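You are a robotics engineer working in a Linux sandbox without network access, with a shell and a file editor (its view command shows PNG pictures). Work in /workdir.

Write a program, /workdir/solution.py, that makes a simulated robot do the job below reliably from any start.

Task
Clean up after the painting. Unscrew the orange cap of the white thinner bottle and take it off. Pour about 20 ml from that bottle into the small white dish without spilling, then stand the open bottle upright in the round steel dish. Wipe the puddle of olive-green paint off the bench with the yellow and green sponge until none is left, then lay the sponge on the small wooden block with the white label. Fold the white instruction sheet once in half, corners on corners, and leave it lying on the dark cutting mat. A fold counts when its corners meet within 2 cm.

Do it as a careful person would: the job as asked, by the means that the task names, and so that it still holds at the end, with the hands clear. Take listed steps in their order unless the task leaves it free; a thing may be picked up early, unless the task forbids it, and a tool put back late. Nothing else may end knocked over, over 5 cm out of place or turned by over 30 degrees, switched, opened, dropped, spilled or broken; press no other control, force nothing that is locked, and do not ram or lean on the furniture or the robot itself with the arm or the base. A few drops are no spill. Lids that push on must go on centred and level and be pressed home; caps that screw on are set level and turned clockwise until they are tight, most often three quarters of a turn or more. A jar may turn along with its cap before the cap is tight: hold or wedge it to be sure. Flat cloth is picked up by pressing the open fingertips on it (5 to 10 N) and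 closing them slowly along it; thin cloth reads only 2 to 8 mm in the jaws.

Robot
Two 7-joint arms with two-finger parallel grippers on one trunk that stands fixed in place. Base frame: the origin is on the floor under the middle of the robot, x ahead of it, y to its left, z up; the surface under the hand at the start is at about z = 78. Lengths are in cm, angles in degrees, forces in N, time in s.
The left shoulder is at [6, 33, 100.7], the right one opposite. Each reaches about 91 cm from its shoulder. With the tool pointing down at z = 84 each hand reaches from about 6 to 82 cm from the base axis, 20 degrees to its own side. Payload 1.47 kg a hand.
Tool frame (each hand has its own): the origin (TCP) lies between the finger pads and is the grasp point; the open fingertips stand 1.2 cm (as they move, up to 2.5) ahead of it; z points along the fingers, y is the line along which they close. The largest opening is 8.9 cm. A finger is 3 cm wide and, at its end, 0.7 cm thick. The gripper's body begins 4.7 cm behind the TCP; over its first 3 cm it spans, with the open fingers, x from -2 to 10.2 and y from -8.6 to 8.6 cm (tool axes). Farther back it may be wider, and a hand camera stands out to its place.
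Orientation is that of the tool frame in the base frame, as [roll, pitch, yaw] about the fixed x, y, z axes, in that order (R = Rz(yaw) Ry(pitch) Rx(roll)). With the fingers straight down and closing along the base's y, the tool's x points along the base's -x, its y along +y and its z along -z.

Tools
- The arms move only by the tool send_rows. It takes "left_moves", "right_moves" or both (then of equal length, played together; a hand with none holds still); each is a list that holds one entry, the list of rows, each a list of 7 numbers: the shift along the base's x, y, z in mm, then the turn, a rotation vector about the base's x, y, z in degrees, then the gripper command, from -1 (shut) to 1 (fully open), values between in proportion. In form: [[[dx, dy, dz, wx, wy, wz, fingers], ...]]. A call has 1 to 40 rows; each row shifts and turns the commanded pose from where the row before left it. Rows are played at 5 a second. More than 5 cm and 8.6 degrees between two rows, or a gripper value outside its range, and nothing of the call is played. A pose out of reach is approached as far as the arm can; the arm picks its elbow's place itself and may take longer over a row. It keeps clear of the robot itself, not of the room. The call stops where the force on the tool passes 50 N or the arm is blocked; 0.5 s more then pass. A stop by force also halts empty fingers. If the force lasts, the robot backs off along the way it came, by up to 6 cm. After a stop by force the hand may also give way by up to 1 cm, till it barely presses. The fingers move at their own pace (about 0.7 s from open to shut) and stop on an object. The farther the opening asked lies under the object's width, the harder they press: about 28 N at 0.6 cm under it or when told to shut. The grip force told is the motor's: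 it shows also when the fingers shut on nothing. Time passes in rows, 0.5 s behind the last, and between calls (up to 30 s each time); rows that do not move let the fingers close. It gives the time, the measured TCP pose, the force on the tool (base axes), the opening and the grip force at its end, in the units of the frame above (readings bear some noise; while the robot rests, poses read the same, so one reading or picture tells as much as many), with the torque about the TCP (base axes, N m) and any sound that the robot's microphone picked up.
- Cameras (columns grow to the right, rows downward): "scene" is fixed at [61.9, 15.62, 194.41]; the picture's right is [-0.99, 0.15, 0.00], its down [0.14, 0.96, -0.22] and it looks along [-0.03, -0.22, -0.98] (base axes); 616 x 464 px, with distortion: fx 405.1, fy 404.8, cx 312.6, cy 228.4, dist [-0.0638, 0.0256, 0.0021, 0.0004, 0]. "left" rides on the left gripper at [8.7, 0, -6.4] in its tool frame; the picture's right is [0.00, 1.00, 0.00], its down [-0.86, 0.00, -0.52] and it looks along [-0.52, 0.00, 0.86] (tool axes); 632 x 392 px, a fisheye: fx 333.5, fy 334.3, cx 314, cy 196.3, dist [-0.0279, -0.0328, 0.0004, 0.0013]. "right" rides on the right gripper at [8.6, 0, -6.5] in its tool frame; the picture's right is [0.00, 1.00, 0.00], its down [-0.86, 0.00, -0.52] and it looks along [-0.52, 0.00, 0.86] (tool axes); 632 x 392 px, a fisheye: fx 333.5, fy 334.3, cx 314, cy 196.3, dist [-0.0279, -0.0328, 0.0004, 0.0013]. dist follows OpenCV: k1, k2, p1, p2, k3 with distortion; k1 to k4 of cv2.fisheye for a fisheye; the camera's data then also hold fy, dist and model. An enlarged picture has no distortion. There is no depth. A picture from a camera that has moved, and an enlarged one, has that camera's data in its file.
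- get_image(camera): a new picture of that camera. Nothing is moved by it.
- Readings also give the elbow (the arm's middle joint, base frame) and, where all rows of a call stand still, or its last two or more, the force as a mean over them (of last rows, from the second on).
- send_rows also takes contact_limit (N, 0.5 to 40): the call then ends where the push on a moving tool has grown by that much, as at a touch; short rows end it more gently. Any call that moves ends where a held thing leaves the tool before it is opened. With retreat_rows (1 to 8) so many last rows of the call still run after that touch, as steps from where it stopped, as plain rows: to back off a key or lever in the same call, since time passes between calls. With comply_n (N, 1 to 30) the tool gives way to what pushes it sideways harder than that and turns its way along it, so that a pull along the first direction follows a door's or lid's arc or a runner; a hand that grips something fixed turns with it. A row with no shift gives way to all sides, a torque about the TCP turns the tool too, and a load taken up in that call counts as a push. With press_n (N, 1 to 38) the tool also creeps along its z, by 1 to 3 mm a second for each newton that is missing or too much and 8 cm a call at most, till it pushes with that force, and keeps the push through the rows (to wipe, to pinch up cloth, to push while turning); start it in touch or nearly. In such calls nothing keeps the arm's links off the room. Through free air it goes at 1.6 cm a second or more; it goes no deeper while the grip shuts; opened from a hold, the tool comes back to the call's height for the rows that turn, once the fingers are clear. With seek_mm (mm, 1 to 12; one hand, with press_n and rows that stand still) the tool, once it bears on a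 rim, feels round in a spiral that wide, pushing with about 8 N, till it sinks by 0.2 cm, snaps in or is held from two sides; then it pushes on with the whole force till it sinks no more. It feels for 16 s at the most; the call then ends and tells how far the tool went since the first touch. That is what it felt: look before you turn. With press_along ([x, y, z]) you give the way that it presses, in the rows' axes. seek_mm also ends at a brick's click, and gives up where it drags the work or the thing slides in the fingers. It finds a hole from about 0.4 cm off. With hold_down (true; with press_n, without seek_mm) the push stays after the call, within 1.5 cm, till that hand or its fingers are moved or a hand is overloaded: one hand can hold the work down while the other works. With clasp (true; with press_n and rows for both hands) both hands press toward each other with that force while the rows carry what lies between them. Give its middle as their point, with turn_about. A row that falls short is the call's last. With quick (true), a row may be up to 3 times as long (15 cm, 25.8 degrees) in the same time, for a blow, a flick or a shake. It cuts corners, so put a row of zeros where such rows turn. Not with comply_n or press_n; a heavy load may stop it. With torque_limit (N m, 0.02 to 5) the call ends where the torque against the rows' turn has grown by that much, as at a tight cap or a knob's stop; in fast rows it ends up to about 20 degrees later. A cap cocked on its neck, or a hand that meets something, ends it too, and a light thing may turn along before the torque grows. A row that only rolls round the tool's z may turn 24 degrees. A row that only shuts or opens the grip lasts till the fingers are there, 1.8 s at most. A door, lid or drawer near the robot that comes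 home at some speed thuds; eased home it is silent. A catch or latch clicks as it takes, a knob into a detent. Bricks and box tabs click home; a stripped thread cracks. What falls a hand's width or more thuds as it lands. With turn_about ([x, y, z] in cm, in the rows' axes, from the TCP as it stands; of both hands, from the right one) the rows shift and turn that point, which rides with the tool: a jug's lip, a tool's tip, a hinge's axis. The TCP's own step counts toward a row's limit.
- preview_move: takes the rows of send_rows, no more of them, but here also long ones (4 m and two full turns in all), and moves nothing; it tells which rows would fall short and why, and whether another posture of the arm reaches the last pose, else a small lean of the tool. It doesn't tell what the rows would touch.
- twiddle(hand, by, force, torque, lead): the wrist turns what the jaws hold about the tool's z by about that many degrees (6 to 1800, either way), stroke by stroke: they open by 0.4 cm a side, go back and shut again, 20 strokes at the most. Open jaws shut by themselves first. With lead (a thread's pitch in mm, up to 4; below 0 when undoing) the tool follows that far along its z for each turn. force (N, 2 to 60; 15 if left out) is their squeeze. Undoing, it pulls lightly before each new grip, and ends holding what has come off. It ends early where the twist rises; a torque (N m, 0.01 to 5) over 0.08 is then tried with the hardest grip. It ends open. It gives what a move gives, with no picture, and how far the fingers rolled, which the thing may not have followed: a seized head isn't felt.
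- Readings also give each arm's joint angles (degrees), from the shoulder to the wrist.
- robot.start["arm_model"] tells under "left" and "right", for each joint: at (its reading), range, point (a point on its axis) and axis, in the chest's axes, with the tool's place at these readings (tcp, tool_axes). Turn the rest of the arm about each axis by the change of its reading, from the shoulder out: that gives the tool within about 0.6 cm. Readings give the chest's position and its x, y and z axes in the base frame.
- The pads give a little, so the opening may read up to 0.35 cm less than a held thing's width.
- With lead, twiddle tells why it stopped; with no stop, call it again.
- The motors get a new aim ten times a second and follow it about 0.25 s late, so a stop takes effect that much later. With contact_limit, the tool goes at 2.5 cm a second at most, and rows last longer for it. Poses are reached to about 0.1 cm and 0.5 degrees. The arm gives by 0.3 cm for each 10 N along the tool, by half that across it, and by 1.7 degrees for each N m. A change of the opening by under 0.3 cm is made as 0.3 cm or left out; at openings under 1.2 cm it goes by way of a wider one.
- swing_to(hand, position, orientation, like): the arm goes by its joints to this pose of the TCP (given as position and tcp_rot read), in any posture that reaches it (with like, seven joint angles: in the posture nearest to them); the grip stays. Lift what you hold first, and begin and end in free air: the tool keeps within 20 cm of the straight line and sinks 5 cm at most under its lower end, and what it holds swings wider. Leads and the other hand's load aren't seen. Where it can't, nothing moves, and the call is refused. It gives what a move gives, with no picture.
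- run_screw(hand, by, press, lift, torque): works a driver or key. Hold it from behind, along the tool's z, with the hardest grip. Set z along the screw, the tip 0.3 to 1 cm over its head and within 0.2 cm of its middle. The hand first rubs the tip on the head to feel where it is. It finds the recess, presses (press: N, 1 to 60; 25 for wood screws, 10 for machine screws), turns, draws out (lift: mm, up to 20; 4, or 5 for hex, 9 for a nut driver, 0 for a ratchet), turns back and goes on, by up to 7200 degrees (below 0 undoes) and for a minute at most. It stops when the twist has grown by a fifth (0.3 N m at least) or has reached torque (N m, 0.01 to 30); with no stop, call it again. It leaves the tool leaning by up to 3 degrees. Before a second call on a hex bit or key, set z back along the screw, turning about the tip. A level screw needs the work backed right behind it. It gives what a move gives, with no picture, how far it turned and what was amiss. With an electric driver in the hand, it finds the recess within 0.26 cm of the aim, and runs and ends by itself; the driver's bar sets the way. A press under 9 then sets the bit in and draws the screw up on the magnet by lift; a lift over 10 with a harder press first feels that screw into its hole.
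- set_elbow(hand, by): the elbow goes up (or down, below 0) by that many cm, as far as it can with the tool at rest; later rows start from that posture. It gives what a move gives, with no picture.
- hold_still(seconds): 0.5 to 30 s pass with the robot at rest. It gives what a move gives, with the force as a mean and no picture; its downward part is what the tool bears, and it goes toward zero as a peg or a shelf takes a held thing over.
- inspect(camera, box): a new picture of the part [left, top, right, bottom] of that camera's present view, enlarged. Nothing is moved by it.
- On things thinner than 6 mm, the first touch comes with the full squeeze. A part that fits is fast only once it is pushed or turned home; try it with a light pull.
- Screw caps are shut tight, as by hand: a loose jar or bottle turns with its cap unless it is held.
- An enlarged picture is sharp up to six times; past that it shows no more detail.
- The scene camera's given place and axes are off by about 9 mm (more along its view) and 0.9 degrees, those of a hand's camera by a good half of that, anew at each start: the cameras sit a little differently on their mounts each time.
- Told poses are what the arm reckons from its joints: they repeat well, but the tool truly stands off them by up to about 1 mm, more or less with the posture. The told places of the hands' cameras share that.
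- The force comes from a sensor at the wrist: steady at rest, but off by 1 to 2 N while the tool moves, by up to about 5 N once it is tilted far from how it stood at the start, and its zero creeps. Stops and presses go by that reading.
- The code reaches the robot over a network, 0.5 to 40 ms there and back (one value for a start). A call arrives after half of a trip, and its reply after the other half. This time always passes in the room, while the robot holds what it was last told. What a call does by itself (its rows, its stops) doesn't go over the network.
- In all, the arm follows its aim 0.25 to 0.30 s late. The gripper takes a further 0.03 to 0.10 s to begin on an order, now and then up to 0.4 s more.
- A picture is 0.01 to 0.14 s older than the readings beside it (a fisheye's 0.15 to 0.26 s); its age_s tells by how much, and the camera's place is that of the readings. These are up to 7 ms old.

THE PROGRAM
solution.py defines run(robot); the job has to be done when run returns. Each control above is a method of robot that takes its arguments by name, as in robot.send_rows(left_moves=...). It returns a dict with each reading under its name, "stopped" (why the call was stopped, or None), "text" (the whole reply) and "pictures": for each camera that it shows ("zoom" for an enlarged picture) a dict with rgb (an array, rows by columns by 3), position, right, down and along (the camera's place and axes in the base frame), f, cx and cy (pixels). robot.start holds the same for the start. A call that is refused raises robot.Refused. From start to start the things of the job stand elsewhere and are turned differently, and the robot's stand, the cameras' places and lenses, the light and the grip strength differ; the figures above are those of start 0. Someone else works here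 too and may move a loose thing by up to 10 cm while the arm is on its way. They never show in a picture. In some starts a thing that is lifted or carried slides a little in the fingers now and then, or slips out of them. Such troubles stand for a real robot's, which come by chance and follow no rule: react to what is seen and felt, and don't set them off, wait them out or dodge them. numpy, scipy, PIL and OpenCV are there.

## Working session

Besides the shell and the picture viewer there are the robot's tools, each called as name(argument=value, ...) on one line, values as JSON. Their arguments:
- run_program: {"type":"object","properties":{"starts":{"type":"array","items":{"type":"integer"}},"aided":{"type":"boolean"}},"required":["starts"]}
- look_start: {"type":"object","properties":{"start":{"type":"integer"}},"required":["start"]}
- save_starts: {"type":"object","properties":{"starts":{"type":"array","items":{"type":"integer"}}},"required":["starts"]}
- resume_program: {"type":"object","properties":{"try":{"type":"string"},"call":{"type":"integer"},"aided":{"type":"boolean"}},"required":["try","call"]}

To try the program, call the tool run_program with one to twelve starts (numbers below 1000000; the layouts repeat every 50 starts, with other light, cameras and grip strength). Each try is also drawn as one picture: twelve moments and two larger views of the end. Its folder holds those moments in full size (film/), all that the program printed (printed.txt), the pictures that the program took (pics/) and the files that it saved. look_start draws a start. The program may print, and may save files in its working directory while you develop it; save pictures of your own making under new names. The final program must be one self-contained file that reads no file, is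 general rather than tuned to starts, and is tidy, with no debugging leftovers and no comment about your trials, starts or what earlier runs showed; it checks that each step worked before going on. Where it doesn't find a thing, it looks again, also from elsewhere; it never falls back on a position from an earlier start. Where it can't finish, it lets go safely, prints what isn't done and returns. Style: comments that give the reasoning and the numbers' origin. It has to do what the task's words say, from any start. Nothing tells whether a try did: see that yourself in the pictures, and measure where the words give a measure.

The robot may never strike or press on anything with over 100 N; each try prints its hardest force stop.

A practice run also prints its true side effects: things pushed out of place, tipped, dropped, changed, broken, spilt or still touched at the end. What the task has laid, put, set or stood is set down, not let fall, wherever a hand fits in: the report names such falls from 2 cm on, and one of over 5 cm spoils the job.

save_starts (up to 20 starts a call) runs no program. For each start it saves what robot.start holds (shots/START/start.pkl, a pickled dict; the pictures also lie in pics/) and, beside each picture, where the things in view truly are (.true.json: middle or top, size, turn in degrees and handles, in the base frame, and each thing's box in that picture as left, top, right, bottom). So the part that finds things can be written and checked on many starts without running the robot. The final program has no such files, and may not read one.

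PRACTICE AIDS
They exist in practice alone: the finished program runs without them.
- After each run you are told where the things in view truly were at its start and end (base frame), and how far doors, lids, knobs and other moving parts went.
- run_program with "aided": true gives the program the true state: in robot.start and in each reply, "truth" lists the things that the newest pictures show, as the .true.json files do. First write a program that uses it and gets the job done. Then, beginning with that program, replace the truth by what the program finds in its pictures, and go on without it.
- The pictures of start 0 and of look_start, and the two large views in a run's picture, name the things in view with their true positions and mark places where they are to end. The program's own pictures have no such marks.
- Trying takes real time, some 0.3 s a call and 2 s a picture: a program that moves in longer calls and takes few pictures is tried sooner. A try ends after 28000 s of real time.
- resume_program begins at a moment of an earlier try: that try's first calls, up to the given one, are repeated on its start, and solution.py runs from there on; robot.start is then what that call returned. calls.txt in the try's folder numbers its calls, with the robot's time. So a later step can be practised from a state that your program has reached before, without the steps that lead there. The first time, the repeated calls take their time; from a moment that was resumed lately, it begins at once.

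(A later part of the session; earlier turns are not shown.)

```bash
cd /workdir && sed -n 561,1030p solution.py
```

```text
        level = np.where(total[..., 1] > 0.05, total[..., 0] / (total[..., 1] + 1e-6), 0.3).astype(np.float32)
        size = int((self.radius + 1.5) / cell)
        turns = np.arange(0, max(self.period, 1), 10 if self.radius < 10 else 3)
        scores = []
        for turn in turns:
            face = np.zeros((2 * size + 1,) * 2, np.uint8)
            corners = self.placed((0, 0, turn), self.outlines[0])[:, 1::-1] / cell + size
            cv2.fillPoly(face, [np.round(corners * 16).astype(np.int32)], 1, shift=4)
            border = cv2.dilate(face, cv2.getStructuringElement(cv2.MORPH_ELLIPSE, (9, 9))) - face
            scores.append(cv2.filter2D(level, -1, face / face.sum() - border / border.sum()))
        best, turn = np.max(scores, 0), turns[np.argmax(scores, 0)]
        peaks = np.argwhere((best == ndimage.maximum_filter(best, 13)) & (best > max(0.15, 0.5 * best.max())))
        peaks = sorted(map(tuple, peaks), key=lambda index: -best[index])[:count]
        return [np.r_[points[index][:2], turn[index]] for index in peaks]

    def fit(self, views, images, pose):
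        """The pose near a guess that fits the views best, and its contrast. Near views count more."""
        weights = [self.contrast(pose, view, image)[1] for view, image in zip(views, images)]
        used = [(view, image, weight / np.sum((at(pose, self.top) - view.position) ** 2))
                for view, image, weight in zip(views, images, weights) if weight > 0.55]
        used = sorted(used, key=lambda entry: -entry[2])[:5]
        if not used:
            return pose, 0.0
        steps = np.diag([0.3, 0.3, 20 / self.radius])[:3 if self.period else 2]

        def cost(change):
            return -np.average([self.contrast(pose + change @ steps, view, image)[0] for view, image, _ in used],
                               weights=[weight for *_, weight in used])

        result = minimize(cost, np.zeros(len(steps)), method="Nelder-Mead", options={
            "initial_simplex": np.vstack([np.zeros(len(steps)), np.eye(len(steps))]), "xatol": 0.04, "fatol": 1})
        return pose + result.x @ steps, -result.fun

    def matches(self, views, middle, half, count=4):
        """Its likely poses within `half` of a middle, with their contrasts, the best first."""
        images = self.images(views)
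        half = np.broadcast_to(half, 2) + self.radius
        found = [self.fit(views, images, pose) for pose in self.guesses(views, images, middle, half, count)]
        return sorted(found, key=lambda match: -match[1])


class Lying(Shape):
    """The bottle on its side. It may lie on the white sheet, so the search starts from the orange
    of its cap, 5.7 cm from its middle, and tries all turns about that."""

    def guesses(self, views, images, middle, half, count):
        def contrast(pose):
            return sum(np.prod(self.contrast(pose, view, image)) for view, image in zip(views, images))

        cap = LOOSE_CAP.raised(self.top - LOOSE_CAP.top)
        caps = [pose for pose, score in cap.matches(views, middle, half, count) if score > 0.25]
        return [max((at(pose - 5.7 * heading(turn), turn) for turn in range(0, 360, 6)), key=contrast) for pose in caps]


# Sizes and heights are in cm, as measured on the things. The least contrasts are about two thirds
# of what the thing gives from 40 cm away; bright steel gives little, as it mirrors the bench.
CAP = Shape("cap", orange, 0.45, [circle(1.27, 89.9), circle(1.3, 88.5)])
LOOSE_CAP = Shape("loose cap", orange, 0.35, [circle(1.27, 79.45), circle(1.3, BENCH)])
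PROFILE = np.array([[-5.5, 2.2, 0], [2.9, 2.2, 0], [6.4, 1.3, 0], [6.4, -1.3, 0], [2.9, -2.2, 0], [-5.5, -2.2, 0]])
FALLEN = Lying("fallen bottle", cream_or_orange, 0.22,
               [PROFILE @ matrix(X * roll) + 80.2 * Z for roll in range(0, 180, 30)], 360)
DISH = Shape("white dish", white, 0.33, [circle(3.38, 80.25), circle(2.4, BENCH)])
STEEL = Shape("steel dish", grey, 0.2, [circle(5.45, 82.15)])
SPONGE = Shape("sponge", green, 0.33, [oblong(9.3, 6.3, 81.2, 0.8), oblong(9.3, 6.3, 80.6, 0.8)], 180)
LABEL = Shape("block's label", white, 0.35, [oblong(7.0, 2.8, 79.75)], 180)
BLOCK = Shape("block", tan, 0.08, [oblong(14.0, 10.0, 79.75)], 180)  # faint on the bench, so found by its label
SHEET = Shape("sheet", paper, 0.33, [oblong(29.7, 21.0, 78.2)], 180)


def tone_of(views):
    """How a camera shows the bench: the median of its wood-coloured pixels."""
    logs = np.concatenate([view.logs[view.usable > 0][::7] for view in views])
    return np.median(logs[(logs[:, 0] > 0.15) & (logs[:, 1] < -0.2)], axis=0)


# ---------------------------------------------------------- what stands where

ALL_BENCH = (48, 0), (28, 56)  # the middle and the half sides of what the hands reach

# What each thing takes up: half length, half width, corner radius and top.
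BOTTLE, LOAD = "the open bottle", "what a hand had to put down"
ROOM_TAKEN = {BOTTLE: (0, 0, 2.2, 91.0), LOAD: (0, 0, 5, 90.0), CAP: (0, 0, 2.2, 89.9), LOOSE_CAP: (0, 0, 1.3, 79.5),
              FALLEN: (6, 2.2, 0, 82.4), DISH: (0, 0, 3.4, 80.3), STEEL: (0, 0, 5.5, 82.2),
              SPONGE: (4.2, 2.7, 0.5, 81.2), BLOCK: (7, 5, 0, 79.8), SHEET: (14.85, 10.5, 0, 78.4)}


def hand_points(pos, rot, width):
    """Points on the gripper's outside, after its given sizes: fingers, knuckles, body and camera."""
    side, tip = width / 2, tip_ahead(width)
    finger = (side, tip), (side + 0.8, tip), (side + 1.5, -2.0), (3.9 + 0.38 * width, -3.5), (6.3 + 0.26 * width, -5.0)
    # They lie about 1 cm apart along the fingers: the edge of a rim would fit in between wider ones.
    outline = np.vstack([np.linspace(*ends, 5)[1:] for ends in zip(finger, finger[1:] + ((6.0, -7.0),))])
    half = [(x, y, z) for x in (-1.5, 0, 1.5) for y, z in [finger[0], *outline[3:]]]
    half += [(x, y, -7.0) for x in (-3.8, 0, 3.8) for y in (0, 3.0, 6.0)]
    half += [(x, 2.0, z) for x in (7.0, 10.2) for z in (-4.7, -8.0)]
    return pos + np.vstack([half, np.multiply(half, [1, -1, 1])]) @ rot.T


def arm_points(shoulder, pos, rot):
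    """Points along the wrist and the lower forearm, which reach about 7 cm round them. The wrist
    is 24.7 cm behind the TCP, and the forearm joins it 7.6 cm off the tool's axis."""
    wrist = pos - 24.7 * rot[:, 2]
    elbow = (shoulder + wrist) / 2 + 15 * Z
    side = np.cross(rot[:, 2], np.cross(elbow - wrist, rot[:, 2]))
    joint = wrist + 7.6 * side / np.linalg.norm(side)
    return np.array([wrist + 9 * rot[:, 2], wrist, joint, joint + 0.2 * (elbow - joint), joint + 0.4 * (elbow - joint)])


class Room:
    """Where the things are, as last seen, and where the bench is bare."""

    def __init__(self):
        self.poses, self.lookalikes, self.taken = {}, {}, dict(ROOM_TAKEN)
        self.bench = self.bare = self.puddle = None

    def map_bench(self, views):
        """The bench is bare where most of the views show wood."""
        plans = [Plan(view, (48, 0), (32, 62), BENCH, 0.5) for view in views]
        votes = sum(plan.seen * plan.draw(wood(*view.tints)) for plan, view in zip(plans, views))
        self.bench = plans[0].points
        bare = votes > 0.5 * sum(plan.seen for plan in plans) + 0.01
        self.bare = ndimage.binary_closing(bare, np.ones((3, 3)))  # closes the joints between planks

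    def find_puddle(self, views):
        """The puddle is the largest patch that most of the views show as olive."""
        plans = [Plan(view, (48, 0), (32, 62), BENCH, 0.5) for view in views]
        paint = sum(plan.seen * plan.draw(olive(*view.tints)) for plan, view in zip(plans, views))
        paint = ndimage.binary_opening(paint > 0.5 * sum(plan.seen for plan in plans) + 0.01, np.ones((3, 3)))
        labels, count = ndimage.label(paint)
        self.puddle = self.bench[labels == 1 + np.argmax(np.bincount(labels[paint] - 1))] if count else None

    def level(self, pose):
        """The height of what a thing at that place lies on."""
        return BLOCK.top if BLOCK in self.poses and self.gaps(BLOCK, at(pose, 0)) < 0 else BENCH

    def matches(self, shape, views, area):
        """As Shape.matches, but what gets carried about is also looked for on the block."""
        if shape not in (CAP, LOOSE_CAP, FALLEN, SPONGE):
            return shape.matches(views, *area)
        found = [(pose, score) for level in (BENCH, BLOCK.top)
                 for pose, score in shape.raised(level - BENCH).matches(views, *area) if self.level(pose) == level]
        return sorted(found, key=lambda match: -match[1])

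    def block_at(self, label, views):
        """The block's pose and contrast. The label lies across one end of it, 5 cm from its middle.
        The block's tan tells which end; where little of it shows, the way it lay before does."""
        images, ends = BLOCK.images(views), []
        for view, image in zip(views, images):
            image[..., 1] *= 1 - green(*view.tints)  # what a sponge in the hand hides isn't seen
        for side in -90, 90:
            pose = at(label + 5 * heading(label[2] + side), label[2] + side)
            contrasts, shares = np.transpose([BLOCK.contrast(pose, *pair) for pair in zip(views, images)])
            contrast = contrasts @ shares / (shares.sum() + 1e-6)
            as_before = np.cos(np.radians(pose[2] - self.poses[BLOCK][2])) if BLOCK in self.poses else 0
            ends.append((contrast + 0.1 * as_before, pose, contrast))
        return max(ends, key=lambda end: end[0])[1:]

    def learn(self, shape, views, area=ALL_BENCH):
        """Searches the views for a thing; true if it is there."""
        sought = LABEL if shape is BLOCK else shape
        matches = [(pose, score) for pose, score in self.matches(sought, views, area)
                   if pose[0] > 17  # nearer in, it is a part of the robot
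                   and all(apart(pose, other) > 4 for other in self.lookalikes.get(shape, []))
                   and (shape is not BLOCK or self.block_at(pose, views)[1] > BLOCK.least)]
        if not matches or matches[0][1] < sought.least:
            return False
        pose = matches[0][0]
        # Whatever else resembles it at the first sight of it is not to be taken for it later on.
        self.lookalikes.setdefault(shape, [other for other, score in matches
                                           if score > 0.75 * sought.least and apart(other, pose) > 7])
        self.poses[shape] = self.block_at(pose, views)[0] if shape is BLOCK else pose
        return True

    def refind(self, shape, views):
        """Looks for a thing where it was, then as far round as someone may have moved it (10 cm and a
        margin). The block's label is 5 cm further out."""
        if shape not in self.poses:
            return self.learn(shape, views)
        return any(self.learn(shape, views, (self.poses[shape], half)) for half in
                   ((7, 17) if shape is BLOCK else (1.5, 12)))

    def gaps(self, shape, points):
        """The level distance of points from a thing's outline; below 0 over it."""
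        *half, radius, _ = self.taken[shape]
        pose = self.poses[shape]
        out = np.abs((points - at(pose, 0)) @ matrix(Z * pose[2]))[..., :2] - half
        return np.linalg.norm(np.maximum(out, 0), axis=-1) + np.minimum(out.max(-1), 0) - radius

    def clearance(self, points, without=()):
        """How near a set of points, or each of an array of sets, comes to any thing but those named."""
        nearest = np.inf
        for shape in self.poses:
            if shape not in without:
                gaps, over = self.gaps(shape, points), points[..., 2] - self.taken[shape][3]
                nearest = np.minimum(nearest, np.where(over > 0, np.hypot(np.maximum(gaps, 0), over), gaps).min(-1))
        return nearest

    def highest(self, points, margin, without=()):
        """The highest top within `margin` of the points, seen from above."""
        return max([BENCH] + [self.taken[shape][3] for shape in self.poses
                              if shape not in without and self.gaps(shape, points).min() < margin])

    def free_spot(self, radius, cost, without=()):
        """The cheapest spot with that much bare bench round it, or else nearly that much."""
        free = self.bare.copy()
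        for shape in self.poses.keys() & without:
            free |= self.gaps(shape, self.bench) < 1.5
        for shape in self.poses.keys() - without:
            free &= self.gaps(shape, self.bench) > 0
        # The floor looks like the bench, so keep behind the line that the things stand on.
        free &= self.bench[..., 0] > min(pose[0] for pose in self.poses.values()) - 2
        room = ndimage.distance_transform_edt(free) * 0.5
        costs = cost(self.bench) + 10 * np.maximum(radius - room, 0) + np.where(room > radius - 1.5, 0, np.inf)
        if not np.isfinite(costs.min()):
            raise Trouble("there is no free place on the bench")
        return self.bench[np.unravel_index(np.argmin(costs), costs.shape)]


# ------------------------------------------------- the bottle's mouth and the dish

MOUTH, NECK = 0.97, 1.075  # the neck's inner and outer radius, measured on enlarged pictures


def find_mouth(view, pos, rot):
    """Fits the open mouth, dark inside its white ring. `pos` is where it is expected, and the x
    of `rot` the bottle's axis; it may have slid and tipped in the plane of x and z, as between
    jaws. Returns its middle and axes, or None if it isn't there."""
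    light = cv2.GaussianBlur(view.logs[..., 2], (0, 0), 1.0)
    ring = circle(1, 0)[:, [2, 0, 1]]
    flanks = np.array([[-depth, side, 0] for depth in np.arange(0.3, 1.4, 0.15) for side in (-1, 1)])

    def placed(change):
        return pos + rot @ change[:3], rot @ matrix(Y * change[3])

    def steps(middles, axes, gap):
        """The steps in light at the mouth's edge and at the neck's flanks. A shadow inside
        the neck can pass for the edge, but the flanks don't go with it."""
        def brightness(points):
            return view.sample(light, np.atleast_2d(middles)[:, None] + points @ axes.T)
        edge = brightness(ring * (MOUTH + gap)) - brightness(ring * (MOUTH - 2 * gap))
        sides = brightness(flanks * [1, NECK - 1.5 * gap, 1]) - brightness(flanks * [1, NECK + 1.5 * gap, 1])
        return np.array([np.clip(edge, -0.2, 0.3).mean(1), 0.7 * np.clip(np.abs(sides), 0, 0.3).mean(1)])

    def refine(start):
        return minimize(lambda change: -sum(steps(*placed(change), gap).sum() for gap in (0.02, 0.045)), start,
                        method="Nelder-Mead", options={"xatol": 0.01, "fatol": 1, "initial_simplex": np.vstack(
                            [start, start + np.diag([0.1, 0.05, 0.05, 2])])})

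    shifts = np.mgrid[-1.6:1.61:0.16, -0.2:0.21:0.1, -1.2:1.21:0.06].reshape(3, -1).T
    tips = np.arange(-15, 16, 5)
    scores = np.array([steps(pos + shifts @ rot.T, rot @ matrix(Y * tip), 0.05).sum(0) for tip in tips])
    tip, shift = np.unravel_index(np.argmax(scores), scores.shape)
    near, far = refine(np.zeros(4)), refine(np.r_[shifts[shift], tips[tip]])
    # The bottle mostly stays put, so a slide has to fit better by a margin.
    found = placed(far.x if -far.fun > -1.05 * near.fun else near.x)
    return found if steps(*found, 0.045)[0, 0] > 0.17 else None  # a clear edge gives the full 0.3


# The dish's inside, measured likewise: depths under the rim and the radii there. It holds 51 ml.
WALL_DEPTH, WALL_RADIUS = [0.0, 1.66, 1.89], [3.24, 2.75, 2.1]


def volume_at(depth):
    """The ml in the dish when the surface lies that deep under the rim."""
    depths = np.linspace(min(depth, WALL_DEPTH[-1]), WALL_DEPTH[-1], 60)
    return float(np.mean(np.pi * np.interp(depths, WALL_DEPTH, WALL_RADIUS) ** 2) * (depths[-1] - depths[0]))


def find_rim(view, pose):
    """The middle of the dish's rim. Its size in the picture gives its distance, so that the
    thinner's depth is measured against the rim itself."""
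    warmth = view.tints[1]  # it rises from the white rim to the wood outside
    rays, radii = circle(1, 0), np.linspace(3.0, 3.75, 76)
    middle = at(pose, DISH.top)
    points = middle + rays[:, None] * radii[:, None]
    rise = np.diff(cv2.blur(view.sample(warmth, points), (3, 1)), axis=1)
    inside = view.sample(view.usable, points).min(1) > 0.99
    sharp = inside & (rise.max(1) > 0.035)
    if sharp.sum() < 12:
        return None
    edge = (points[np.arange(len(rays)), rise.argmax(1)] + rays * 0.005)[sharp]
    x, y, radius = least_squares(lambda c: np.hypot(edge[:, 0] - c[0], edge[:, 1] - c[1]) - c[2],
                                 [*middle[:2], DISH.radius], loss="cauchy", f_scale=0.02).x
    return view.position + (np.array([x, y, DISH.top]) - view.position) * DISH.radius / radius


DEPTHS = np.arange(0.12, 2.2, 0.01)  # past the floor's depth they run in across the floor


def wall_tint(view, rim, away):
    """Green over red down the dish's wall, for a fan of directions that the bottle doesn't hide."""
    radii = np.interp(DEPTHS, [*WALL_DEPTH, 2.2], [*WALL_RADIUS, 1.2])
    rays = np.array([heading(away + turn) for turn in range(-110, 111, 4)])
    points = rim + rays[:, None] * radii[:, None] - Z * np.minimum(DEPTHS, WALL_DEPTH[-1])[:, None]
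    return np.ma.array(view.sample(-view.logs[..., 0], points), mask=view.sample(view.usable, points) < 0.99)


def poured(tint, empty):
    """The ml in the dish. The thinner is nearly clear, but tints what lies under it by 0.02 to
    0.15 against the empty dish; its edge is where a quarter of the strongest tint sets in."""
    change = np.ma.median(tint - empty, axis=0).filled(0)
    change = ndimage.median_filter(change - np.median(change[DEPTHS < 0.35]), 7)
    if change.max() < 0.018:
        return 0.0
    dry = np.flatnonzero(change[:np.argmax(change)] < max(change.max() / 4, 0.009))
    return volume_at(DEPTHS[dry[-1]]) if len(dry) else 0.0


# --------------------------------------------------------------------- the job

# Where the hands meet, and the way the right one points there: well to the left of its forearm,
# as in pouring. In line with the forearm, the wrist could go over to its other side.
MEETING, APPROACH = np.array([52.0, 12.0, 98.0]), 90.0
ON_CAP = MEETING + 7.1 * Z  # the left hand there, with the right one 5.5 cm above the bottle's bottom
WAITING = np.array([42.0, -25.0, 108.0])  # the right hand on its way to and from there
BOTTLE_HEIGHT = 11.6  # without its cap
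DOSE = 20.0  # ml
# The openings that the jaws read on the bottle's body, cap and neck, on the white dish and on the sponge.
# That is held across its narrow side and squeezed by a quarter: a harder grip pops it out.
BODY_WIDTH, CAP_WIDTH, NECK_WIDTH, DISH_WIDTH, SPONGE_WIDTH = 4.35, 2.56, 2.05, 6.7, 4.6
SPONGE_BEARS = 81.8  # the TCP's height when the held sponge meets the bench; squeezed, it bulges by 0.5 cm
ANY_SIDE = range(0, 360, 15)  # for the camera, where a thing is round


def plan_wipe(paint, rooms, end):
    """Picks a turn of the hand and landing places, as cells of 0.25 cm, that bring the paint under
    the sponge. `rooms` tells for each turn where the sponge may go, `end` which part of it to use:
    one end or the other (1, -1), or the middle (0)."""
    plans = []
    for camera, allowed in rooms.items():
        along, across = np.tensordot(matrix(-Z * camera)[:2, :2], np.mgrid[-22:23, -22:23] / 4, 1)
        inset = np.minimum(4.5 - np.abs(along), 3.0 - np.abs(across))  # the sponge bears on 9 by 6 cm
        favour = ramp(np.abs(along), 1, 2.7) + 0.02 * end * along if end else -0.05 * np.abs(along)
        uptake = np.sqrt(np.clip(inset, 0, 3)) * (1 + favour)  # paint is taken up best well inside the outline
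        rest, stops = paint.copy(), []
        while len(stops) < 4:
            gain = cv2.filter2D(rest, -1, uptake, borderType=cv2.BORDER_CONSTANT) * allowed
            stop = np.unravel_index(np.argmax(gain), gain.shape)
            if gain[stop] < 0.01:
                break
            stops.append(stop)
            landing = np.zeros_like(rest)
            landing[stop] = 1
            rest = rest * (cv2.filter2D(landing, -1, 1.0 * (inset > 0), borderType=cv2.BORDER_CONSTANT) < 0.5)
        plans.append((rest.sum() / paint.sum() * 20 + len(stops) + abs(camera - 45) / 300, camera, allowed, stops))
    return min(plans, key=lambda plan: plan[0])[1:]


class Job:

    def __init__(self, robot):
        state = dict(robot.start)
        self.left, self.right = Hand(robot, state, "left"), Hand(robot, state, "right")
        self.room = Room()
        self.cap_fell = False
        self.dish_stood = None  # where the white dish belongs, once it has been slid out of the way
        self.mouth = np.array([BOTTLE_HEIGHT - 5.5, 0.0, 0.0]), np.eye(3)  # place and axes in the right tool's frame

    def other(self, hand):
        return self.right if hand is self.left else self.left

    # ---- looking

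    def survey(self):
        """Looks over the bench from three sides with each hand, fits the cameras and finds the things."""
        hands = self.left, self.right
        shots = [(hand.side, hand.first_sight[0]) for hand in hands]
        for hand in hands:
            hand.travel(np.array([33.0, 28.0 * hand.sign, 112.0]), pointing(-170 * hand.sign))
            shots.append((hand.side, hand.look()))
        for hand in hands:
            for pos, rot in (([42.0, 10.0 * hand.sign, 110.0], pointing(-90 * hand.sign)),
                             ([40.0, 22.0 * hand.sign, 110.0], pointing(0, 31))):
                hand.travel(np.array(pos), rot)
                shots.append((hand.side, hand.look()))
            hand.park()
        mounts = calibrate(shots)
        views = []
        for hand in hands:
            own = [view for side, view in shots if side == hand.side]
            hand.mount, hand.tone = mounts[hand.side], tone_of(own)
            views += [View(view.picture, hand.mount, hand.tone) for view in own]
        self.room.map_bench(views)
        self.room.find_puddle(views)
        for shape in CAP, DISH, STEEL, SPONGE, BLOCK, SHEET:
            self.room.learn(shape, views)

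    def look_around(self):
        """New views of the bench, taken by the hands that are free."""
        views = []
        for hand in self.left, self.right:
            if not hand.carrying:
                for y in 44.0, 24.0, 4.0:
                    hand.travel(np.array([37.0, y * hand.sign, 112.0]), pointing(0, 25))
                    views.append(hand.look())
                hand.park()
        return views

    def place_of(self, shape):
        """The thing's pose; if it hasn't been seen yet, it is looked for from other places."""
        if shape not in self.room.poses and not self.room.learn(shape, self.look_around()):
            raise Trouble(f"the {shape.name} can't be found")
        return self.room.poses[shape]

    def spot(self, hand, shape):
        """Finds the thing anew from where the hand is; failing that, from higher up on either side."""
        old, pos, rot = at(self.room.poses[shape], 108), at(hand.pos, 108), hand.rot
        if self.room.refind(shape, [hand.look()]):
            return self.room.poses[shape]
        hand.rise(108)
        views = []
        for camera in hand.outward(old) + np.array([70, -70]):
            # A load leaves the camera a strip of the bench only 11 cm deep, so it steps across the old place.
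            stops = [(np.maximum(old + step * heading(camera), NEAREST), pointing(camera)) for step in (-13, -4, 5)]
            for stop in stops if hand.carrying else [(pos, pointing(camera, 8))]:
                hand.travel(*stop)
                views.append(hand.look())
        if not self.room.refind(shape, views):
            raise Trouble(f"the {shape.name} is no longer where it was")
        hand.travel(pos, rot)
        return self.room.poses[shape]

    # ---- taking and setting down

    def roomiest(self, hand, pos, cameras, opening, without):
        """Of the given sides for the camera, the one that leaves the gripper most room. Among
        roomy ones, that which keeps the last joint nearest to the middle of its range."""
        def merit(camera):
            room = self.room.clearance(hand_points(pos, pointing(camera), opening), without)
            twist = abs(wrap(camera - hand.outward(pos)))
            return min(room, 2.5) - twist / 180 - 10 * (twist > 165)
        return pointing(max(cameras, key=merit))

    def take(self, hand, shape, z, opening, squeeze, width, cameras):
        """Takes a thing from above. z is the TCP's height for it on the bench; the jaws come with
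        `opening`, are driven to `squeeze` and should stop at `width`; `cameras` gives the sides that
        the camera may be on for a pose. False if the thing lies out of that hand's reach."""
        hover = max(shape.top + 6.5, 94.0)
        for _ in range(5):
            pose = self.place_of(shape)
            if not hand.reaches(pose):
                hand.rise(CLEAR)
                return False
            rot = self.roomiest(hand, at(pose, z), cameras(pose), opening, [shape])
            hand.opening = opening
            if apart(hand.pos, pose) > 2:
                hand.rise(CLEAR)
                hand.travel(at(pose, CLEAR), rot)
            hand.travel(at(pose, hover), rot)
            seen = self.spot(hand, shape)
            if apart(seen, pose) > 1.5 or shape.period and abs(wrap(seen[2] - pose[2], shape.period)) > 10:
                continue
            grasp = at(seen, z + self.room.level(seen) - BENCH)
            hand.travel(at(seen, hover - 2), self.roomiest(hand, grasp, cameras(seen), opening, [shape]))
            if not hand.move(grasp, step=0.5, contact_limit=4) and hand.hold(squeeze, width):
                return True
            hand.release(opening)
            hand.move(at(seen, hover), step=2)
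        raise Trouble(f"the {shape.name} can't be gripped")

    def set_down(self, hand, spot, z, slack, opening):
        """Lowers the load till it bears and lets go. It should bear at height z, or up to `slack` higher
        if it has slid in the fingers. If it doesn't, it is lifted again, and the result is false."""
        hand.move(at(spot, min(hand.pos[2], z + 5)), step=2)
        touched = hand.touch(hand.pos[2] - z + 1.5, limit=2.5)
        if not touched or not -1.0 < hand.pos[2] - z < slack:
            hand.shift(Z * 5, step=2)
            return False
        hand.release(opening)
        hand.shift(Z * 3, step=1.5)
```

```bash
cd /workdir && sed -n 1031,1500p solution.py
```

```text
        hand.rise(CLEAR)
        return True

    def carry(self, hand, spot, rot, underside, shape):
        """Carries a load, whose underside hangs that far under the TCP, just over what is in its way."""
        way = np.linspace(hand.pos, at(spot, hand.pos[2]), 40)
        z = self.room.highest(way, shape.radius + 3, [shape]) + 2.5 + underside
        for pos in way[::4]:
            while self.room.clearance(hand_points(at(pos, z), rot, hand.width), [shape]) < 5 and z < CLEAR:
                z += 1
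        hand.rise(z, step=2)
        hand.travel(at(spot, max(z, hand.pos[2])), rot, step=2.5, turn=6)

    def put_on_bench(self, hand, shape, z, opening, room, cameras, cost):
        """Sets the load down on the cheapest spot with that much room round it, and parks the hand."""
        # Bearing too high at a second place means that it has slid; by 4 cm, anything has left the fingers.
        for slack in 1.3, 4.0, 4.0:
            spot = self.room.free_spot(room, cost, [shape])
            rot = self.roomiest(hand, at(spot, z), cameras, opening, [shape])
            self.carry(hand, spot, rot, z - BENCH, shape)
            if self.set_down(hand, spot, z, slack, opening):
                self.room.poses[shape] = at(spot, azimuth(rot[:, 0]))
                return hand.park()
            self.room.bare &= np.linalg.norm(self.room.bench - spot, axis=-1) > room  # something has been put there
        raise Trouble(f"the {shape.name} can't be set down")

    def between_hands(self, shape):
        """The cost of spots that both hands should reach well, near to where the thing lies."""
        def cost(points):
            spans = [np.linalg.norm((points - hand.shoulder)[..., :2], axis=-1) for hand in (self.left, self.right)]
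            near = np.linalg.norm(points[..., :2] - self.room.poses[shape][:2], axis=-1)
            return near + 5 * np.maximum(np.max(spans, 0) - 61, 0) + 5 * np.maximum(28 - np.min(spans, 0), 0)
        return cost

    def despite_slips(self, step, shape):
        """Does a step that takes a thing up, and begins it anew when the thing slips out."""
        for _ in range(4):
            try:
                return step()
            except Slipped:
                self.clear_hands()
                for lost in shape, LOAD:  # it may have bounced anywhere
                    self.room.poses.pop(lost, None)
        raise Trouble(f"the {shape.name} keeps slipping out of the fingers")

    def sideways(self, point):
        """The azimuth in which the right hand comes in level to a point: the wrist, 27 cm behind,
        has to stay 35 cm from the shoulder."""
        span = apart(point, self.right.shoulder)
        cosine = np.clip((span ** 2 + 27 ** 2 - 35 ** 2) / (2 * 27 * span), -1, 1)
        return self.right.outward(point) + np.degrees(np.arccos(cosine))

    def unload(self, hand):
        """Stands what the hand holds on a free spot to its own side, out of the way of the later work."""
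        spot = self.room.free_spot(7, lambda points: np.linalg.norm(points[..., :2] - [48, 52 * hand.sign], axis=-1))
        # Held from the side, the bottle is leant by 14 degrees to keep the wrist off the bench; it topples at 26.
        rot = hand.rot if hand.rot[2, 2] < -0.9 else pointing(self.sideways(spot), 76)
        hand.rise(CLEAR + 8)  # a bottle that hangs by its neck then passes over the dishes
        hand.travel(at(spot, hand.pos[2]), rot, step=2.5, turn=5)
        hand.touch(hand.pos[2] - BENCH)
        self.room.poses[LOAD] = at(spot, 0)

    def clear(self, hand):
        """Opens and parks a hand; what it still holds is set down first."""
        hand.carrying = False
        if hand.loaded:
            self.unload(hand)
        if hand.pos[2] < CLEAR + 9:
            hand.release(OPEN)
            hand.shift(-5 * hand.rot[:, 2], step=2)
        hand.park()

    def clear_hands(self):
        """Clears an empty hand first, so that it is out of the other's way."""
        left, right = self.left, self.right
        if left.loaded and right.loaded and np.linalg.norm(left.pos - right.pos) < 9:  # both are on the bottle
            (left if right.carrying else right).release(OPEN)
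        for hand in sorted((left, right), key=lambda hand: hand.loaded):
            self.clear(hand)

    # ---- the bottle

    def bring_bottle(self):
        """The right hand moves the bottle into the left one's reach."""
        right, grip = self.right, 85.9  # the fingers on the straight part, the cap 0.7 cm under the palm
        self.left.park()
        if not self.take(right, CAP, grip, 7.5, 0, BODY_WIDTH, lambda pose: ANY_SIDE):
            raise Trouble("the bottle is out of reach")
        self.put_on_bench(right, CAP, grip, 7.5, 5, ANY_SIDE, self.between_hands(CAP))

    def bottle_has_fallen(self):
        """If the bottle's place isn't known, it is looked for both standing and lying."""
        if CAP not in self.room.poses and FALLEN not in self.room.poses:
            views = self.look_around()
            if not self.room.learn(CAP, views):
                self.room.learn(FALLEN, views)
        return FALLEN in self.room.poses

    def lift_standing(self):
        """The left hand lifts the bottle by its cap, and the right one comes in level to its middle."""
        left, right = self.left, self.right
        for _ in range(3):
            # From 0.7 cm over the cap's top, the fingertips cover all of it and stay off the bottle's shoulder.
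            if self.take(left, CAP, 90.6, 5.5, 0, CAP_WIDTH, lambda pose: [APPROACH - 90]):
                break
            self.bring_bottle()
        else:
            raise Trouble("the bottle stays out of reach")
        del self.room.poses[CAP]
        left.rise(ON_CAP[2] - 6, step=2.5)
        left.travel(ON_CAP, pointing(APPROACH - 90), step=2.5)
        level, ahead = pointing(APPROACH, 90), heading(APPROACH)
        right.opening = OPEN
        right.travel(WAITING, pointing(APPROACH, 30))
        right.travel(MEETING - 9 * ahead + 2 * Z, pointing(APPROACH, 50))
        right.travel(MEETING - 7 * ahead, level)
        right.move(MEETING, level, step=1.5)
        if not right.hold(0, BODY_WIDTH):
            raise Slipped("the bottle isn't in the right hand")

    def lift_fallen(self):
        """The right hand takes the lying bottle with its camera on the cap's side, which is the
        same hold as on a standing one, rights it, and the left hand comes down on the cap."""
        left, right = self.left, self.right
        if not self.take(right, FALLEN, 80.9, 7.5, 0, BODY_WIDTH, lambda pose: [pose[2]]):  # fingertips 0.5 cm up
            raise Trouble("the bottle has rolled out of reach")
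        del self.room.poses[FALLEN]
        right.rise(CLEAR + 4, step=2.5)
        right.travel(WAITING, pointing(APPROACH, 30))
        right.travel(MEETING, pointing(APPROACH, 45), step=2.5, turn=5)
        right.travel(MEETING - 0.6 * heading(APPROACH), pointing(APPROACH, 90), turn=5)  # it sits nearer the fingertips
        left.opening = 4.5
        left.travel(ON_CAP + 5 * Z, pointing(APPROACH - 90))
        left.move(ON_CAP, step=0.5, contact_limit=4)
        if not left.hold(0, CAP_WIDTH):
            raise Slipped("the cap isn't in the left hand")

    def uncap(self):
        """The right hand holds the bottle in the air while the left one unscrews the cap."""
        left = self.left
        for shape in DISH, STEEL:  # with the open bottle in hand there is no searching for them
            self.place_of(shape)
        if self.bottle_has_fallen():
            self.lift_fallen()
        else:
            self.lift_standing()
        left.carrying = False
        for _ in range(8):
            # Short turns keep the left camera away from the right one. A bottle's thread rises about 3 mm a turn.
            why = left.call("twiddle", hand="left", by=-150, force=30, torque=1.5, lead=-3)["stopped"]
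            if why and self.lift_cap():  # it has come off, or it doesn't turn any more
                return
        raise Trouble("the cap doesn't come off")

    def lift_cap(self):
        """Pulls lightly at the cap; true if the neck is then bare. Else the left hand goes back round it."""
        left, right, on_neck = self.left, self.right, self.left.pos
        left.grip(0)
        if not left.shift(3 * Z, step=0.5, contact_limit=8) and left.hold(0, CAP_WIDTH):
            return True
        # It sticks, or it has slipped out: back on the neck, or off the bottle.
        left.release(4)
        left.move(on_neck + 3 * Z, step=1)
        view = right.look()
        neck = right.pos + (self.mouth[0] + circle(0.4, 0) - 0.3 * X) @ right.rot.T
        if view.sample(orange(*view.tints), neck[None]).mean() < 0.3:
            return True
        left.move(on_neck, step=1)
        return False

    def put_cap_aside(self):
        """Lays the cap far enough to the left to keep the two arms apart."""
        def cost(points):
            return np.linalg.norm(points[..., :2] - [40, 45], axis=-1) + np.where(points[..., 1] > 22, 0, np.inf)

        left = self.left
        # The fingertips meet the bench with the TCP at 80.5 cm.
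        if left.carrying or self.take(left, LOOSE_CAP, 80.8, 5.5, 0, CAP_WIDTH, lambda pose: ANY_SIDE):
            self.put_on_bench(left, LOOSE_CAP, 80.5, 4.5, 8, range(-45, 46, 15), cost)

    def free_left_hand(self):
        """Puts the cap away. One that slips out is left where it falls till the open bottle stands."""
        with suppress(Trouble):
            if self.left.carrying:
                return self.put_cap_aside()
        self.cap_fell = not self.left.loaded
        self.clear(self.left)

    def see_mouth(self, view=None):
        """Notes how the open bottle sits in the right hand, where it can slide. False if the mouth isn't seen."""
        right = self.right
        pos, rot = right.pos + right.rot @ self.mouth[0], right.rot @ self.mouth[1]
        found = find_mouth(view or right.zoom(pos, 3), pos, rot)
        if found is None:
            return False
        shift, turn = found[0] - pos, turn_of(found[1] @ rot.T)
        # The fit scatters by half a degree, which is a whole step in pouring, so small changes are damped.
        share = 1.0 if np.linalg.norm(shift) > 0.3 or np.linalg.norm(turn) > 2 else 0.3
        self.mouth = right.rot.T @ (pos + share * shift - right.pos), right.rot.T @ matrix(share * turn) @ rot
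        return True

    def follow_mouth(self, view=None):
        """As see_mouth, with a second picture if need be."""
        if not self.see_mouth(view) and not self.see_mouth():
            raise Trouble("the bottle's open mouth isn't in sight")

    def holding(self, mouth, way, tilt):
        """The right hand's pose that has the bottle's mouth there, tilted that far toward an azimuth."""
        tipped = np.degrees(np.arctan2(-self.mouth[1][2, 0], self.mouth[1][0, 0]))
        rot = pointing(way, 90 - tilt - tipped)
        return mouth - rot @ self.mouth[0], rot

    def pouring(self, tilt, lift=0.0, aside=0.0):
        """The pose that pours into the dish at that tilt."""
        dish = at(self.room.poses[DISH], 0)
        way = self.sideways(dish)
        sin, cos = np.sin(np.radians(tilt)), np.cos(np.radians(tilt))
        # The stream leaves the lip a little forward, so the lip stays 0.4 cm short of the middle.
        lip = dish - 0.4 * heading(way) + aside * heading(way + 90)
        under = self.room.highest(lip - np.outer(range(4, 13), heading(way)), 3, [DISH])
        # It is 3.75 cm over the rim, or higher where the bottle's bottom has to clear the block or the like.
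        lip[2] = max(84.0, max(under, 79.8) + 1 + BOTTLE_HEIGHT * cos + 1.2 * sin) + lift
        return self.holding(lip + MOUTH * (Z * sin - heading(way) * cos), way, tilt), way

    def go_to_dish(self):
        """Brings the bottle, still too upright to run, over the dish as it stands now."""
        right = self.right
        for _ in range(4):
            before = self.room.poses[DISH]
            for aside, lift in (9, 4), (-9, 4), (12, 14), (-12, 14):  # beside it, or the bottle would hide it
                right.travel(*self.pouring(45, lift, aside)[0], step=2.5, turn=5)
                if self.room.refind(DISH, [right.look()]):
                    break
            else:
                raise Trouble("the white dish is no longer where it was")
            if apart(before, self.room.poses[DISH]) < 3:
                break
        right.travel(*self.pouring(45, lift=2)[0], step=2.5, turn=5)

    def pour(self):
        """Pours, tilts back, reads the level once it has settled, and tops up if need be."""
        right = self.right
        self.follow_mouth()
        right.travel(MEETING, pointing(APPROACH, 45), turn=5)
        self.go_to_dish()
        tilt, ml = 66.0, 0.0  # by its shape, the bottle would have to be nearly full to run here
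        try:
            empty = self.tilt_to(tilt)
            for _ in range(4):
                # Half of a step's 3 ml comes before the level is read, and 3 ml more till the stream ends.
                tilt = self.let_run(tilt, empty, max(DOSE - 4.5, ml + 1))
                ml = poured(self.tilt_to(tilt - 9, wait=3), empty)
                if ml > DOSE - 3.2:  # the least that can be topped up is about twice what is then missing
                    break
        finally:
            if right.carrying:
                right.path([self.pouring(t)[0] for t in (tilt - 10, 60, 45)] + [self.pouring(45, lift=6)[0]],
                           step=2, turn=4)
        if abs(ml - DOSE) > DOSE / 4:
            raise Trouble(f"the dish holds {ml:.0f} ml")
        print(f"By its level, the white dish holds {ml:.1f} ml.")

    def let_run(self, tilt, empty, enough):
        """Tilts on till the dish holds enough ml, and returns the last tilt."""
        running = False
        while tilt < 110:
            ml = poured(self.tilt_to(tilt), empty)
            if ml > enough:
                break
            # A degree gives about 4 ml. The tilt keeps growing: once the stream stalls, it starts with a gulp.
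            running = running or ml > 0
            tilt += 0.5 if running else 1 if tilt > 77 else 3
        return tilt

    def tilt_to(self, tilt, wait=0.0):
        """Tilts the bottle over the dish, lets it run, and gives the tint of the dish's wall."""
        right = self.right
        for _ in range(3):
            pose, way = self.pouring(tilt)
            right.move(*pose, step=1.5, turn=2)
            right.arrive(*pose)
            time.sleep(wait)
            view = right.zoom(at(self.room.poses[DISH], DISH.top), 4.8)
            self.follow_mouth(view)
            rim = find_rim(view, self.room.poses[DISH])
            if rim is not None and apart(rim, self.room.poses[DISH]) < 0.5:
                self.room.poses[DISH] = at(rim, 0)
                return wall_tint(view, rim, way)
            right.path([self.pouring(60)[0], self.pouring(45, lift=2)[0]], step=2, turn=6)
            self.go_to_dish()
        raise Trouble("the white dish isn't seen under the bottle")

    def hand_over(self):
        """The right hand rights the open bottle, and the left one takes it by its neck."""
        left, right = self.left, self.right
        mouth = MEETING + 6.1 * Z
        right.travel(MEETING, pointing(APPROACH, 45), step=2.5, turn=5)
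        right.travel(*self.holding(mouth, APPROACH, 0), turn=5)
        left.opening = 4.5
        for _ in range(3):
            self.follow_mouth()
            right.move(*self.holding(mouth, APPROACH, 0), step=1)
            left.travel(mouth + 6 * Z, pointing(APPROACH))
            left.move(mouth + Z, step=1.5)  # the fingertips then cover the neck's 1.5 cm
            if left.hold(0, NECK_WIDTH):
                break
            left.release(4.5)
            left.shift(6 * Z, step=1.5)
        else:
            raise Trouble("the left hand doesn't get hold of the neck")
        right.release(OPEN)
        right.shift(-7 * heading(APPROACH), step=2)
        right.travel(WAITING, pointing(APPROACH))

    def stand_bottle(self):
        """Held from the side, the bottle can't be lowered into the dish, so it goes there hanging by its neck."""
        left = self.left
        self.hand_over()
        z = 79.4 + BOTTLE_HEIGHT + 1  # the dish's floor is raised by 1.4 cm
        for _ in range(4):
            pose = self.room.poses[STEEL]
            camera = left.outward(pose) - 30
            # The hanging bottle hides what is under it, so the dish is first brought under the camera.
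            left.travel(np.maximum(at(pose, z + 5) - 8 * heading(camera), NEAREST), pointing(camera), step=2.5, turn=6)
            seen = self.spot(left, STEEL)
            if apart(seen, pose) > 2:
                continue
            if self.set_down(left, seen, z, 1.8, 5):  # on the rim it would bear 2.75 cm higher
                break
        else:
            raise Trouble("the bottle can't be stood in the steel dish")
        self.room.poses[BOTTLE] = at(seen, 0)
        mouth = at(seen, z - 1)
        if find_mouth(left.zoom(mouth, 3.5), mouth, pointing(camera, 90)) is None:
            raise Trouble("the bottle doesn't stand upright in the steel dish")
        left.park()

    def slide_dish(self, goal):
        """Slides the white dish over the bench, slowly and held from both sides, so that the thinner stays in."""
        right, room = self.right, self.room
        z = 80.7  # the pads on its rim, the fingertips 0.7 cm over the bench

        def cameras(pose):
            """The sides that leave the gripper room all the way."""
            way = np.linspace(at(pose, z), at(goal, z), 8)
            sides = right.outward(pose) + np.arange(-120, 121, 15)
            rooms = np.array([room.clearance(np.vstack([hand_points(pos, pointing(side), OPEN) for pos in way]),
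                                             [DISH, SHEET]) for side in sides])
            return sides[rooms >= min(rooms.max(), 2)]

        for _ in range(3):
            if not self.take(right, DISH, z, OPEN, 6.2, DISH_WIDTH, cameras):
                break
            right.carrying = False  # the bench bears it
            right.move(at(goal, right.pos[2]), step=0.4, contact_limit=5)
            room.poses[DISH] = at(right.pos, 0)
            right.release(OPEN)
            right.shift(3 * Z, step=1.5)
            right.rise(CLEAR)
            if apart(self.spot(right, DISH), goal) < 1:
                return right.park()
        raise Trouble("the white dish can't be slid over the bench")

    # ---- the paint

    def take_sponge(self):
        """Ends with the sponge in the right hand; the left one fetches it if need be."""
        def take(hand):
            # The fingertips stay 1 cm over the bench, so that only the sponge bears on it in wiping.
            return self.take(hand, SPONGE, 81.3, OPEN, 4.4, SPONGE_WIDTH, lambda pose: [pose[2], pose[2] + 180])

        left, right = self.left, self.right
        for _ in range(3):
            if take(right):
                del self.room.poses[SPONGE]
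                right.shift(Z * 5.5, step=1.5)
                return
            right.park()
            if not take(left):
                break
            self.put_on_bench(left, SPONGE, SPONGE_BEARS, OPEN, 6.5, ANY_SIDE, self.between_hands(SPONGE))
        raise Trouble("the sponge is out of reach")

    def paint_left(self, middle):
        """The places where the left camera sees paint, on a grid round the puddle's middle."""
        left = self.left
        left.travel(*vantage(middle, 40, pointing(left.outward(middle), 23)))  # from straight above, past the bottle
        view = left.zoom(middle, 15)
        left.park()
        plan = Plan(view, middle, 13, BENCH, 0.0625)
        redness, warmth, _ = (plan.draw(tint) for tint in view.tints)
        bench = plan.seen.copy()
        sight = plan.points - view.position
        for shape in self.room.poses:  # a thing hides the bench behind it as well
            for z in np.linspace(BENCH, self.room.taken[shape][3], 7):
                bench &= self.room.gaps(shape, view.position + sight * ((z - view.position[2]) / sight[..., 2:])) > 0.6
        sheet = self.room.poses[SHEET]
        bench &= (plan.points - at(sheet, 0)) @ heading(wrap(sheet[2], 180)) < -14  # short of the dark mat under it
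        # A fifth of the paint's full step in redness also finds thin smears; glare is told by its low warmth.
        paint = bench & (redness < np.median(redness[bench]) - 0.075) & (warmth > 0.3)
        paint = ndimage.binary_opening(paint, np.ones((2, 2)))
        return plan.points[::4, ::4], paint.reshape(len(paint) // 4, 4, -1, 4).mean((1, 3))

    def wiping_room(self, grid, camera):
        """Where the sponge's middle may go, with the hand turned that way."""
        points = grid[::2, ::2, None]
        outline = oblong(9.4, 6.6, 0, 0.5)[::3] @ matrix(Z * camera).T
        outline = np.vstack([outline, (outline + np.roll(outline, 1, 0)) / 2])
        hand = hand_points(Z * 3.5, pointing(camera), 4.6)
        room = np.minimum(self.room.clearance(points + outline) - 0.5, self.room.clearance(points + hand) - 1.2)
        room = np.minimum(room, self.room.gaps(SHEET, points + outline).min(-1) - 1.0)
        return cv2.resize(room, grid.shape[1::-1]) > 0

    def wipe(self):
        """Wipes and looks in turn, till the left camera sees no more paint."""
        right, room = self.right, self.room
        self.place_of(SHEET)  # the sponge has to keep off it
        views = self.look_around()  # what stands round the puddle may have been moved by now
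        for shape in DISH, SPONGE, BLOCK:
            room.refind(shape, views)
        if room.puddle is None:
            room.find_puddle(views)
        if room.puddle is None:
            raise Trouble("no puddle was found")
        middle = room.puddle.mean(0)
        self.take_sponge()
        aside = at(middle - 22 * Y, 87.5)
        self.carry(right, aside, right.rot, 4.0, SPONGE)
        for round_ in range(16):
            grid, paint = self.paint_left(middle)
            if round_ == 0:
                # The paint may have drawn together; the faint film that it leaves is wiped as well.
                paint = np.maximum(paint, np.linalg.norm(grid[:, :, None] - room.puddle, axis=-1).min(-1) < 0.4)
            if paint.sum() / 16 < 0.035:  # square cm; the camera's grain gives half of that
                return
            rooms = {camera: self.wiping_room(grid, camera) for camera in range(-90, 181, 30)}
            # Beads that one part of the sponge leaves are taken up by another, so the parts take turns.
            end = (1, 0, -1, 0)[round_ % 4]
            camera, allowed, stops = plan_wipe(paint, rooms, end)
            if not stops:
                break
            rot = pointing(camera)
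            right.travel(aside, rot)
            for stop in stops:
                self.rub(grid[stop], grid[allowed], rot, radius=1.5 if round_ and end else 2.5, dabs=0 if end else 8)
            right.travel(aside, rot, step=2.5)
        raise Trouble(f"about {paint.sum() / 16:.2f} square cm of paint are left")

    def rub(self, spot, allowed, rot, radius, dabs):
        """Lands the sponge on the paint, which soaks up the bulk, and then wipes in slow rounds:
        a straight or fast stroke would only push beads of paint ahead of it. Dabs, each a little
        elsewhere, then blot what the rounds have passed over."""
        def near(offset, z):
            return at(allowed[np.argmin(np.linalg.norm(allowed - spot - offset, axis=1))], z), rot

        right = self.right
        right.path([(at(spot, 87.0), rot), (at(spot, 82.6), rot)], step=2.5)
        if not right.touch(2.5, limit=2):
            raise Trouble("the sponge doesn't meet the bench")
        z = right.pos[2]
        right.path([near(heading(angle) * radius * min(angle / 270, 1, (720 - angle) / 90), z)
                    for angle in range(45, 721, 45)], step=0.7, press_n=4)
        z = right.pos[2]
        # Steps of the golden angle spread the dabs evenly; 0.2 cm deeper than for 4 N makes it about 5 N.
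        offsets = [0.5 * np.sqrt(count) * heading(137.5 * count) for count in range(dabs)]
        right.path([near(offset, z + lift) for offset in offsets for lift in (1.0, -0.2, -0.2, 1.0)], step=0.7)
        right.move(at(right.pos, 87.0), step=1.5)

    def lay_sponge(self):
        """Lays the sponge along the block's middle, and checks that it is seen up there."""
```

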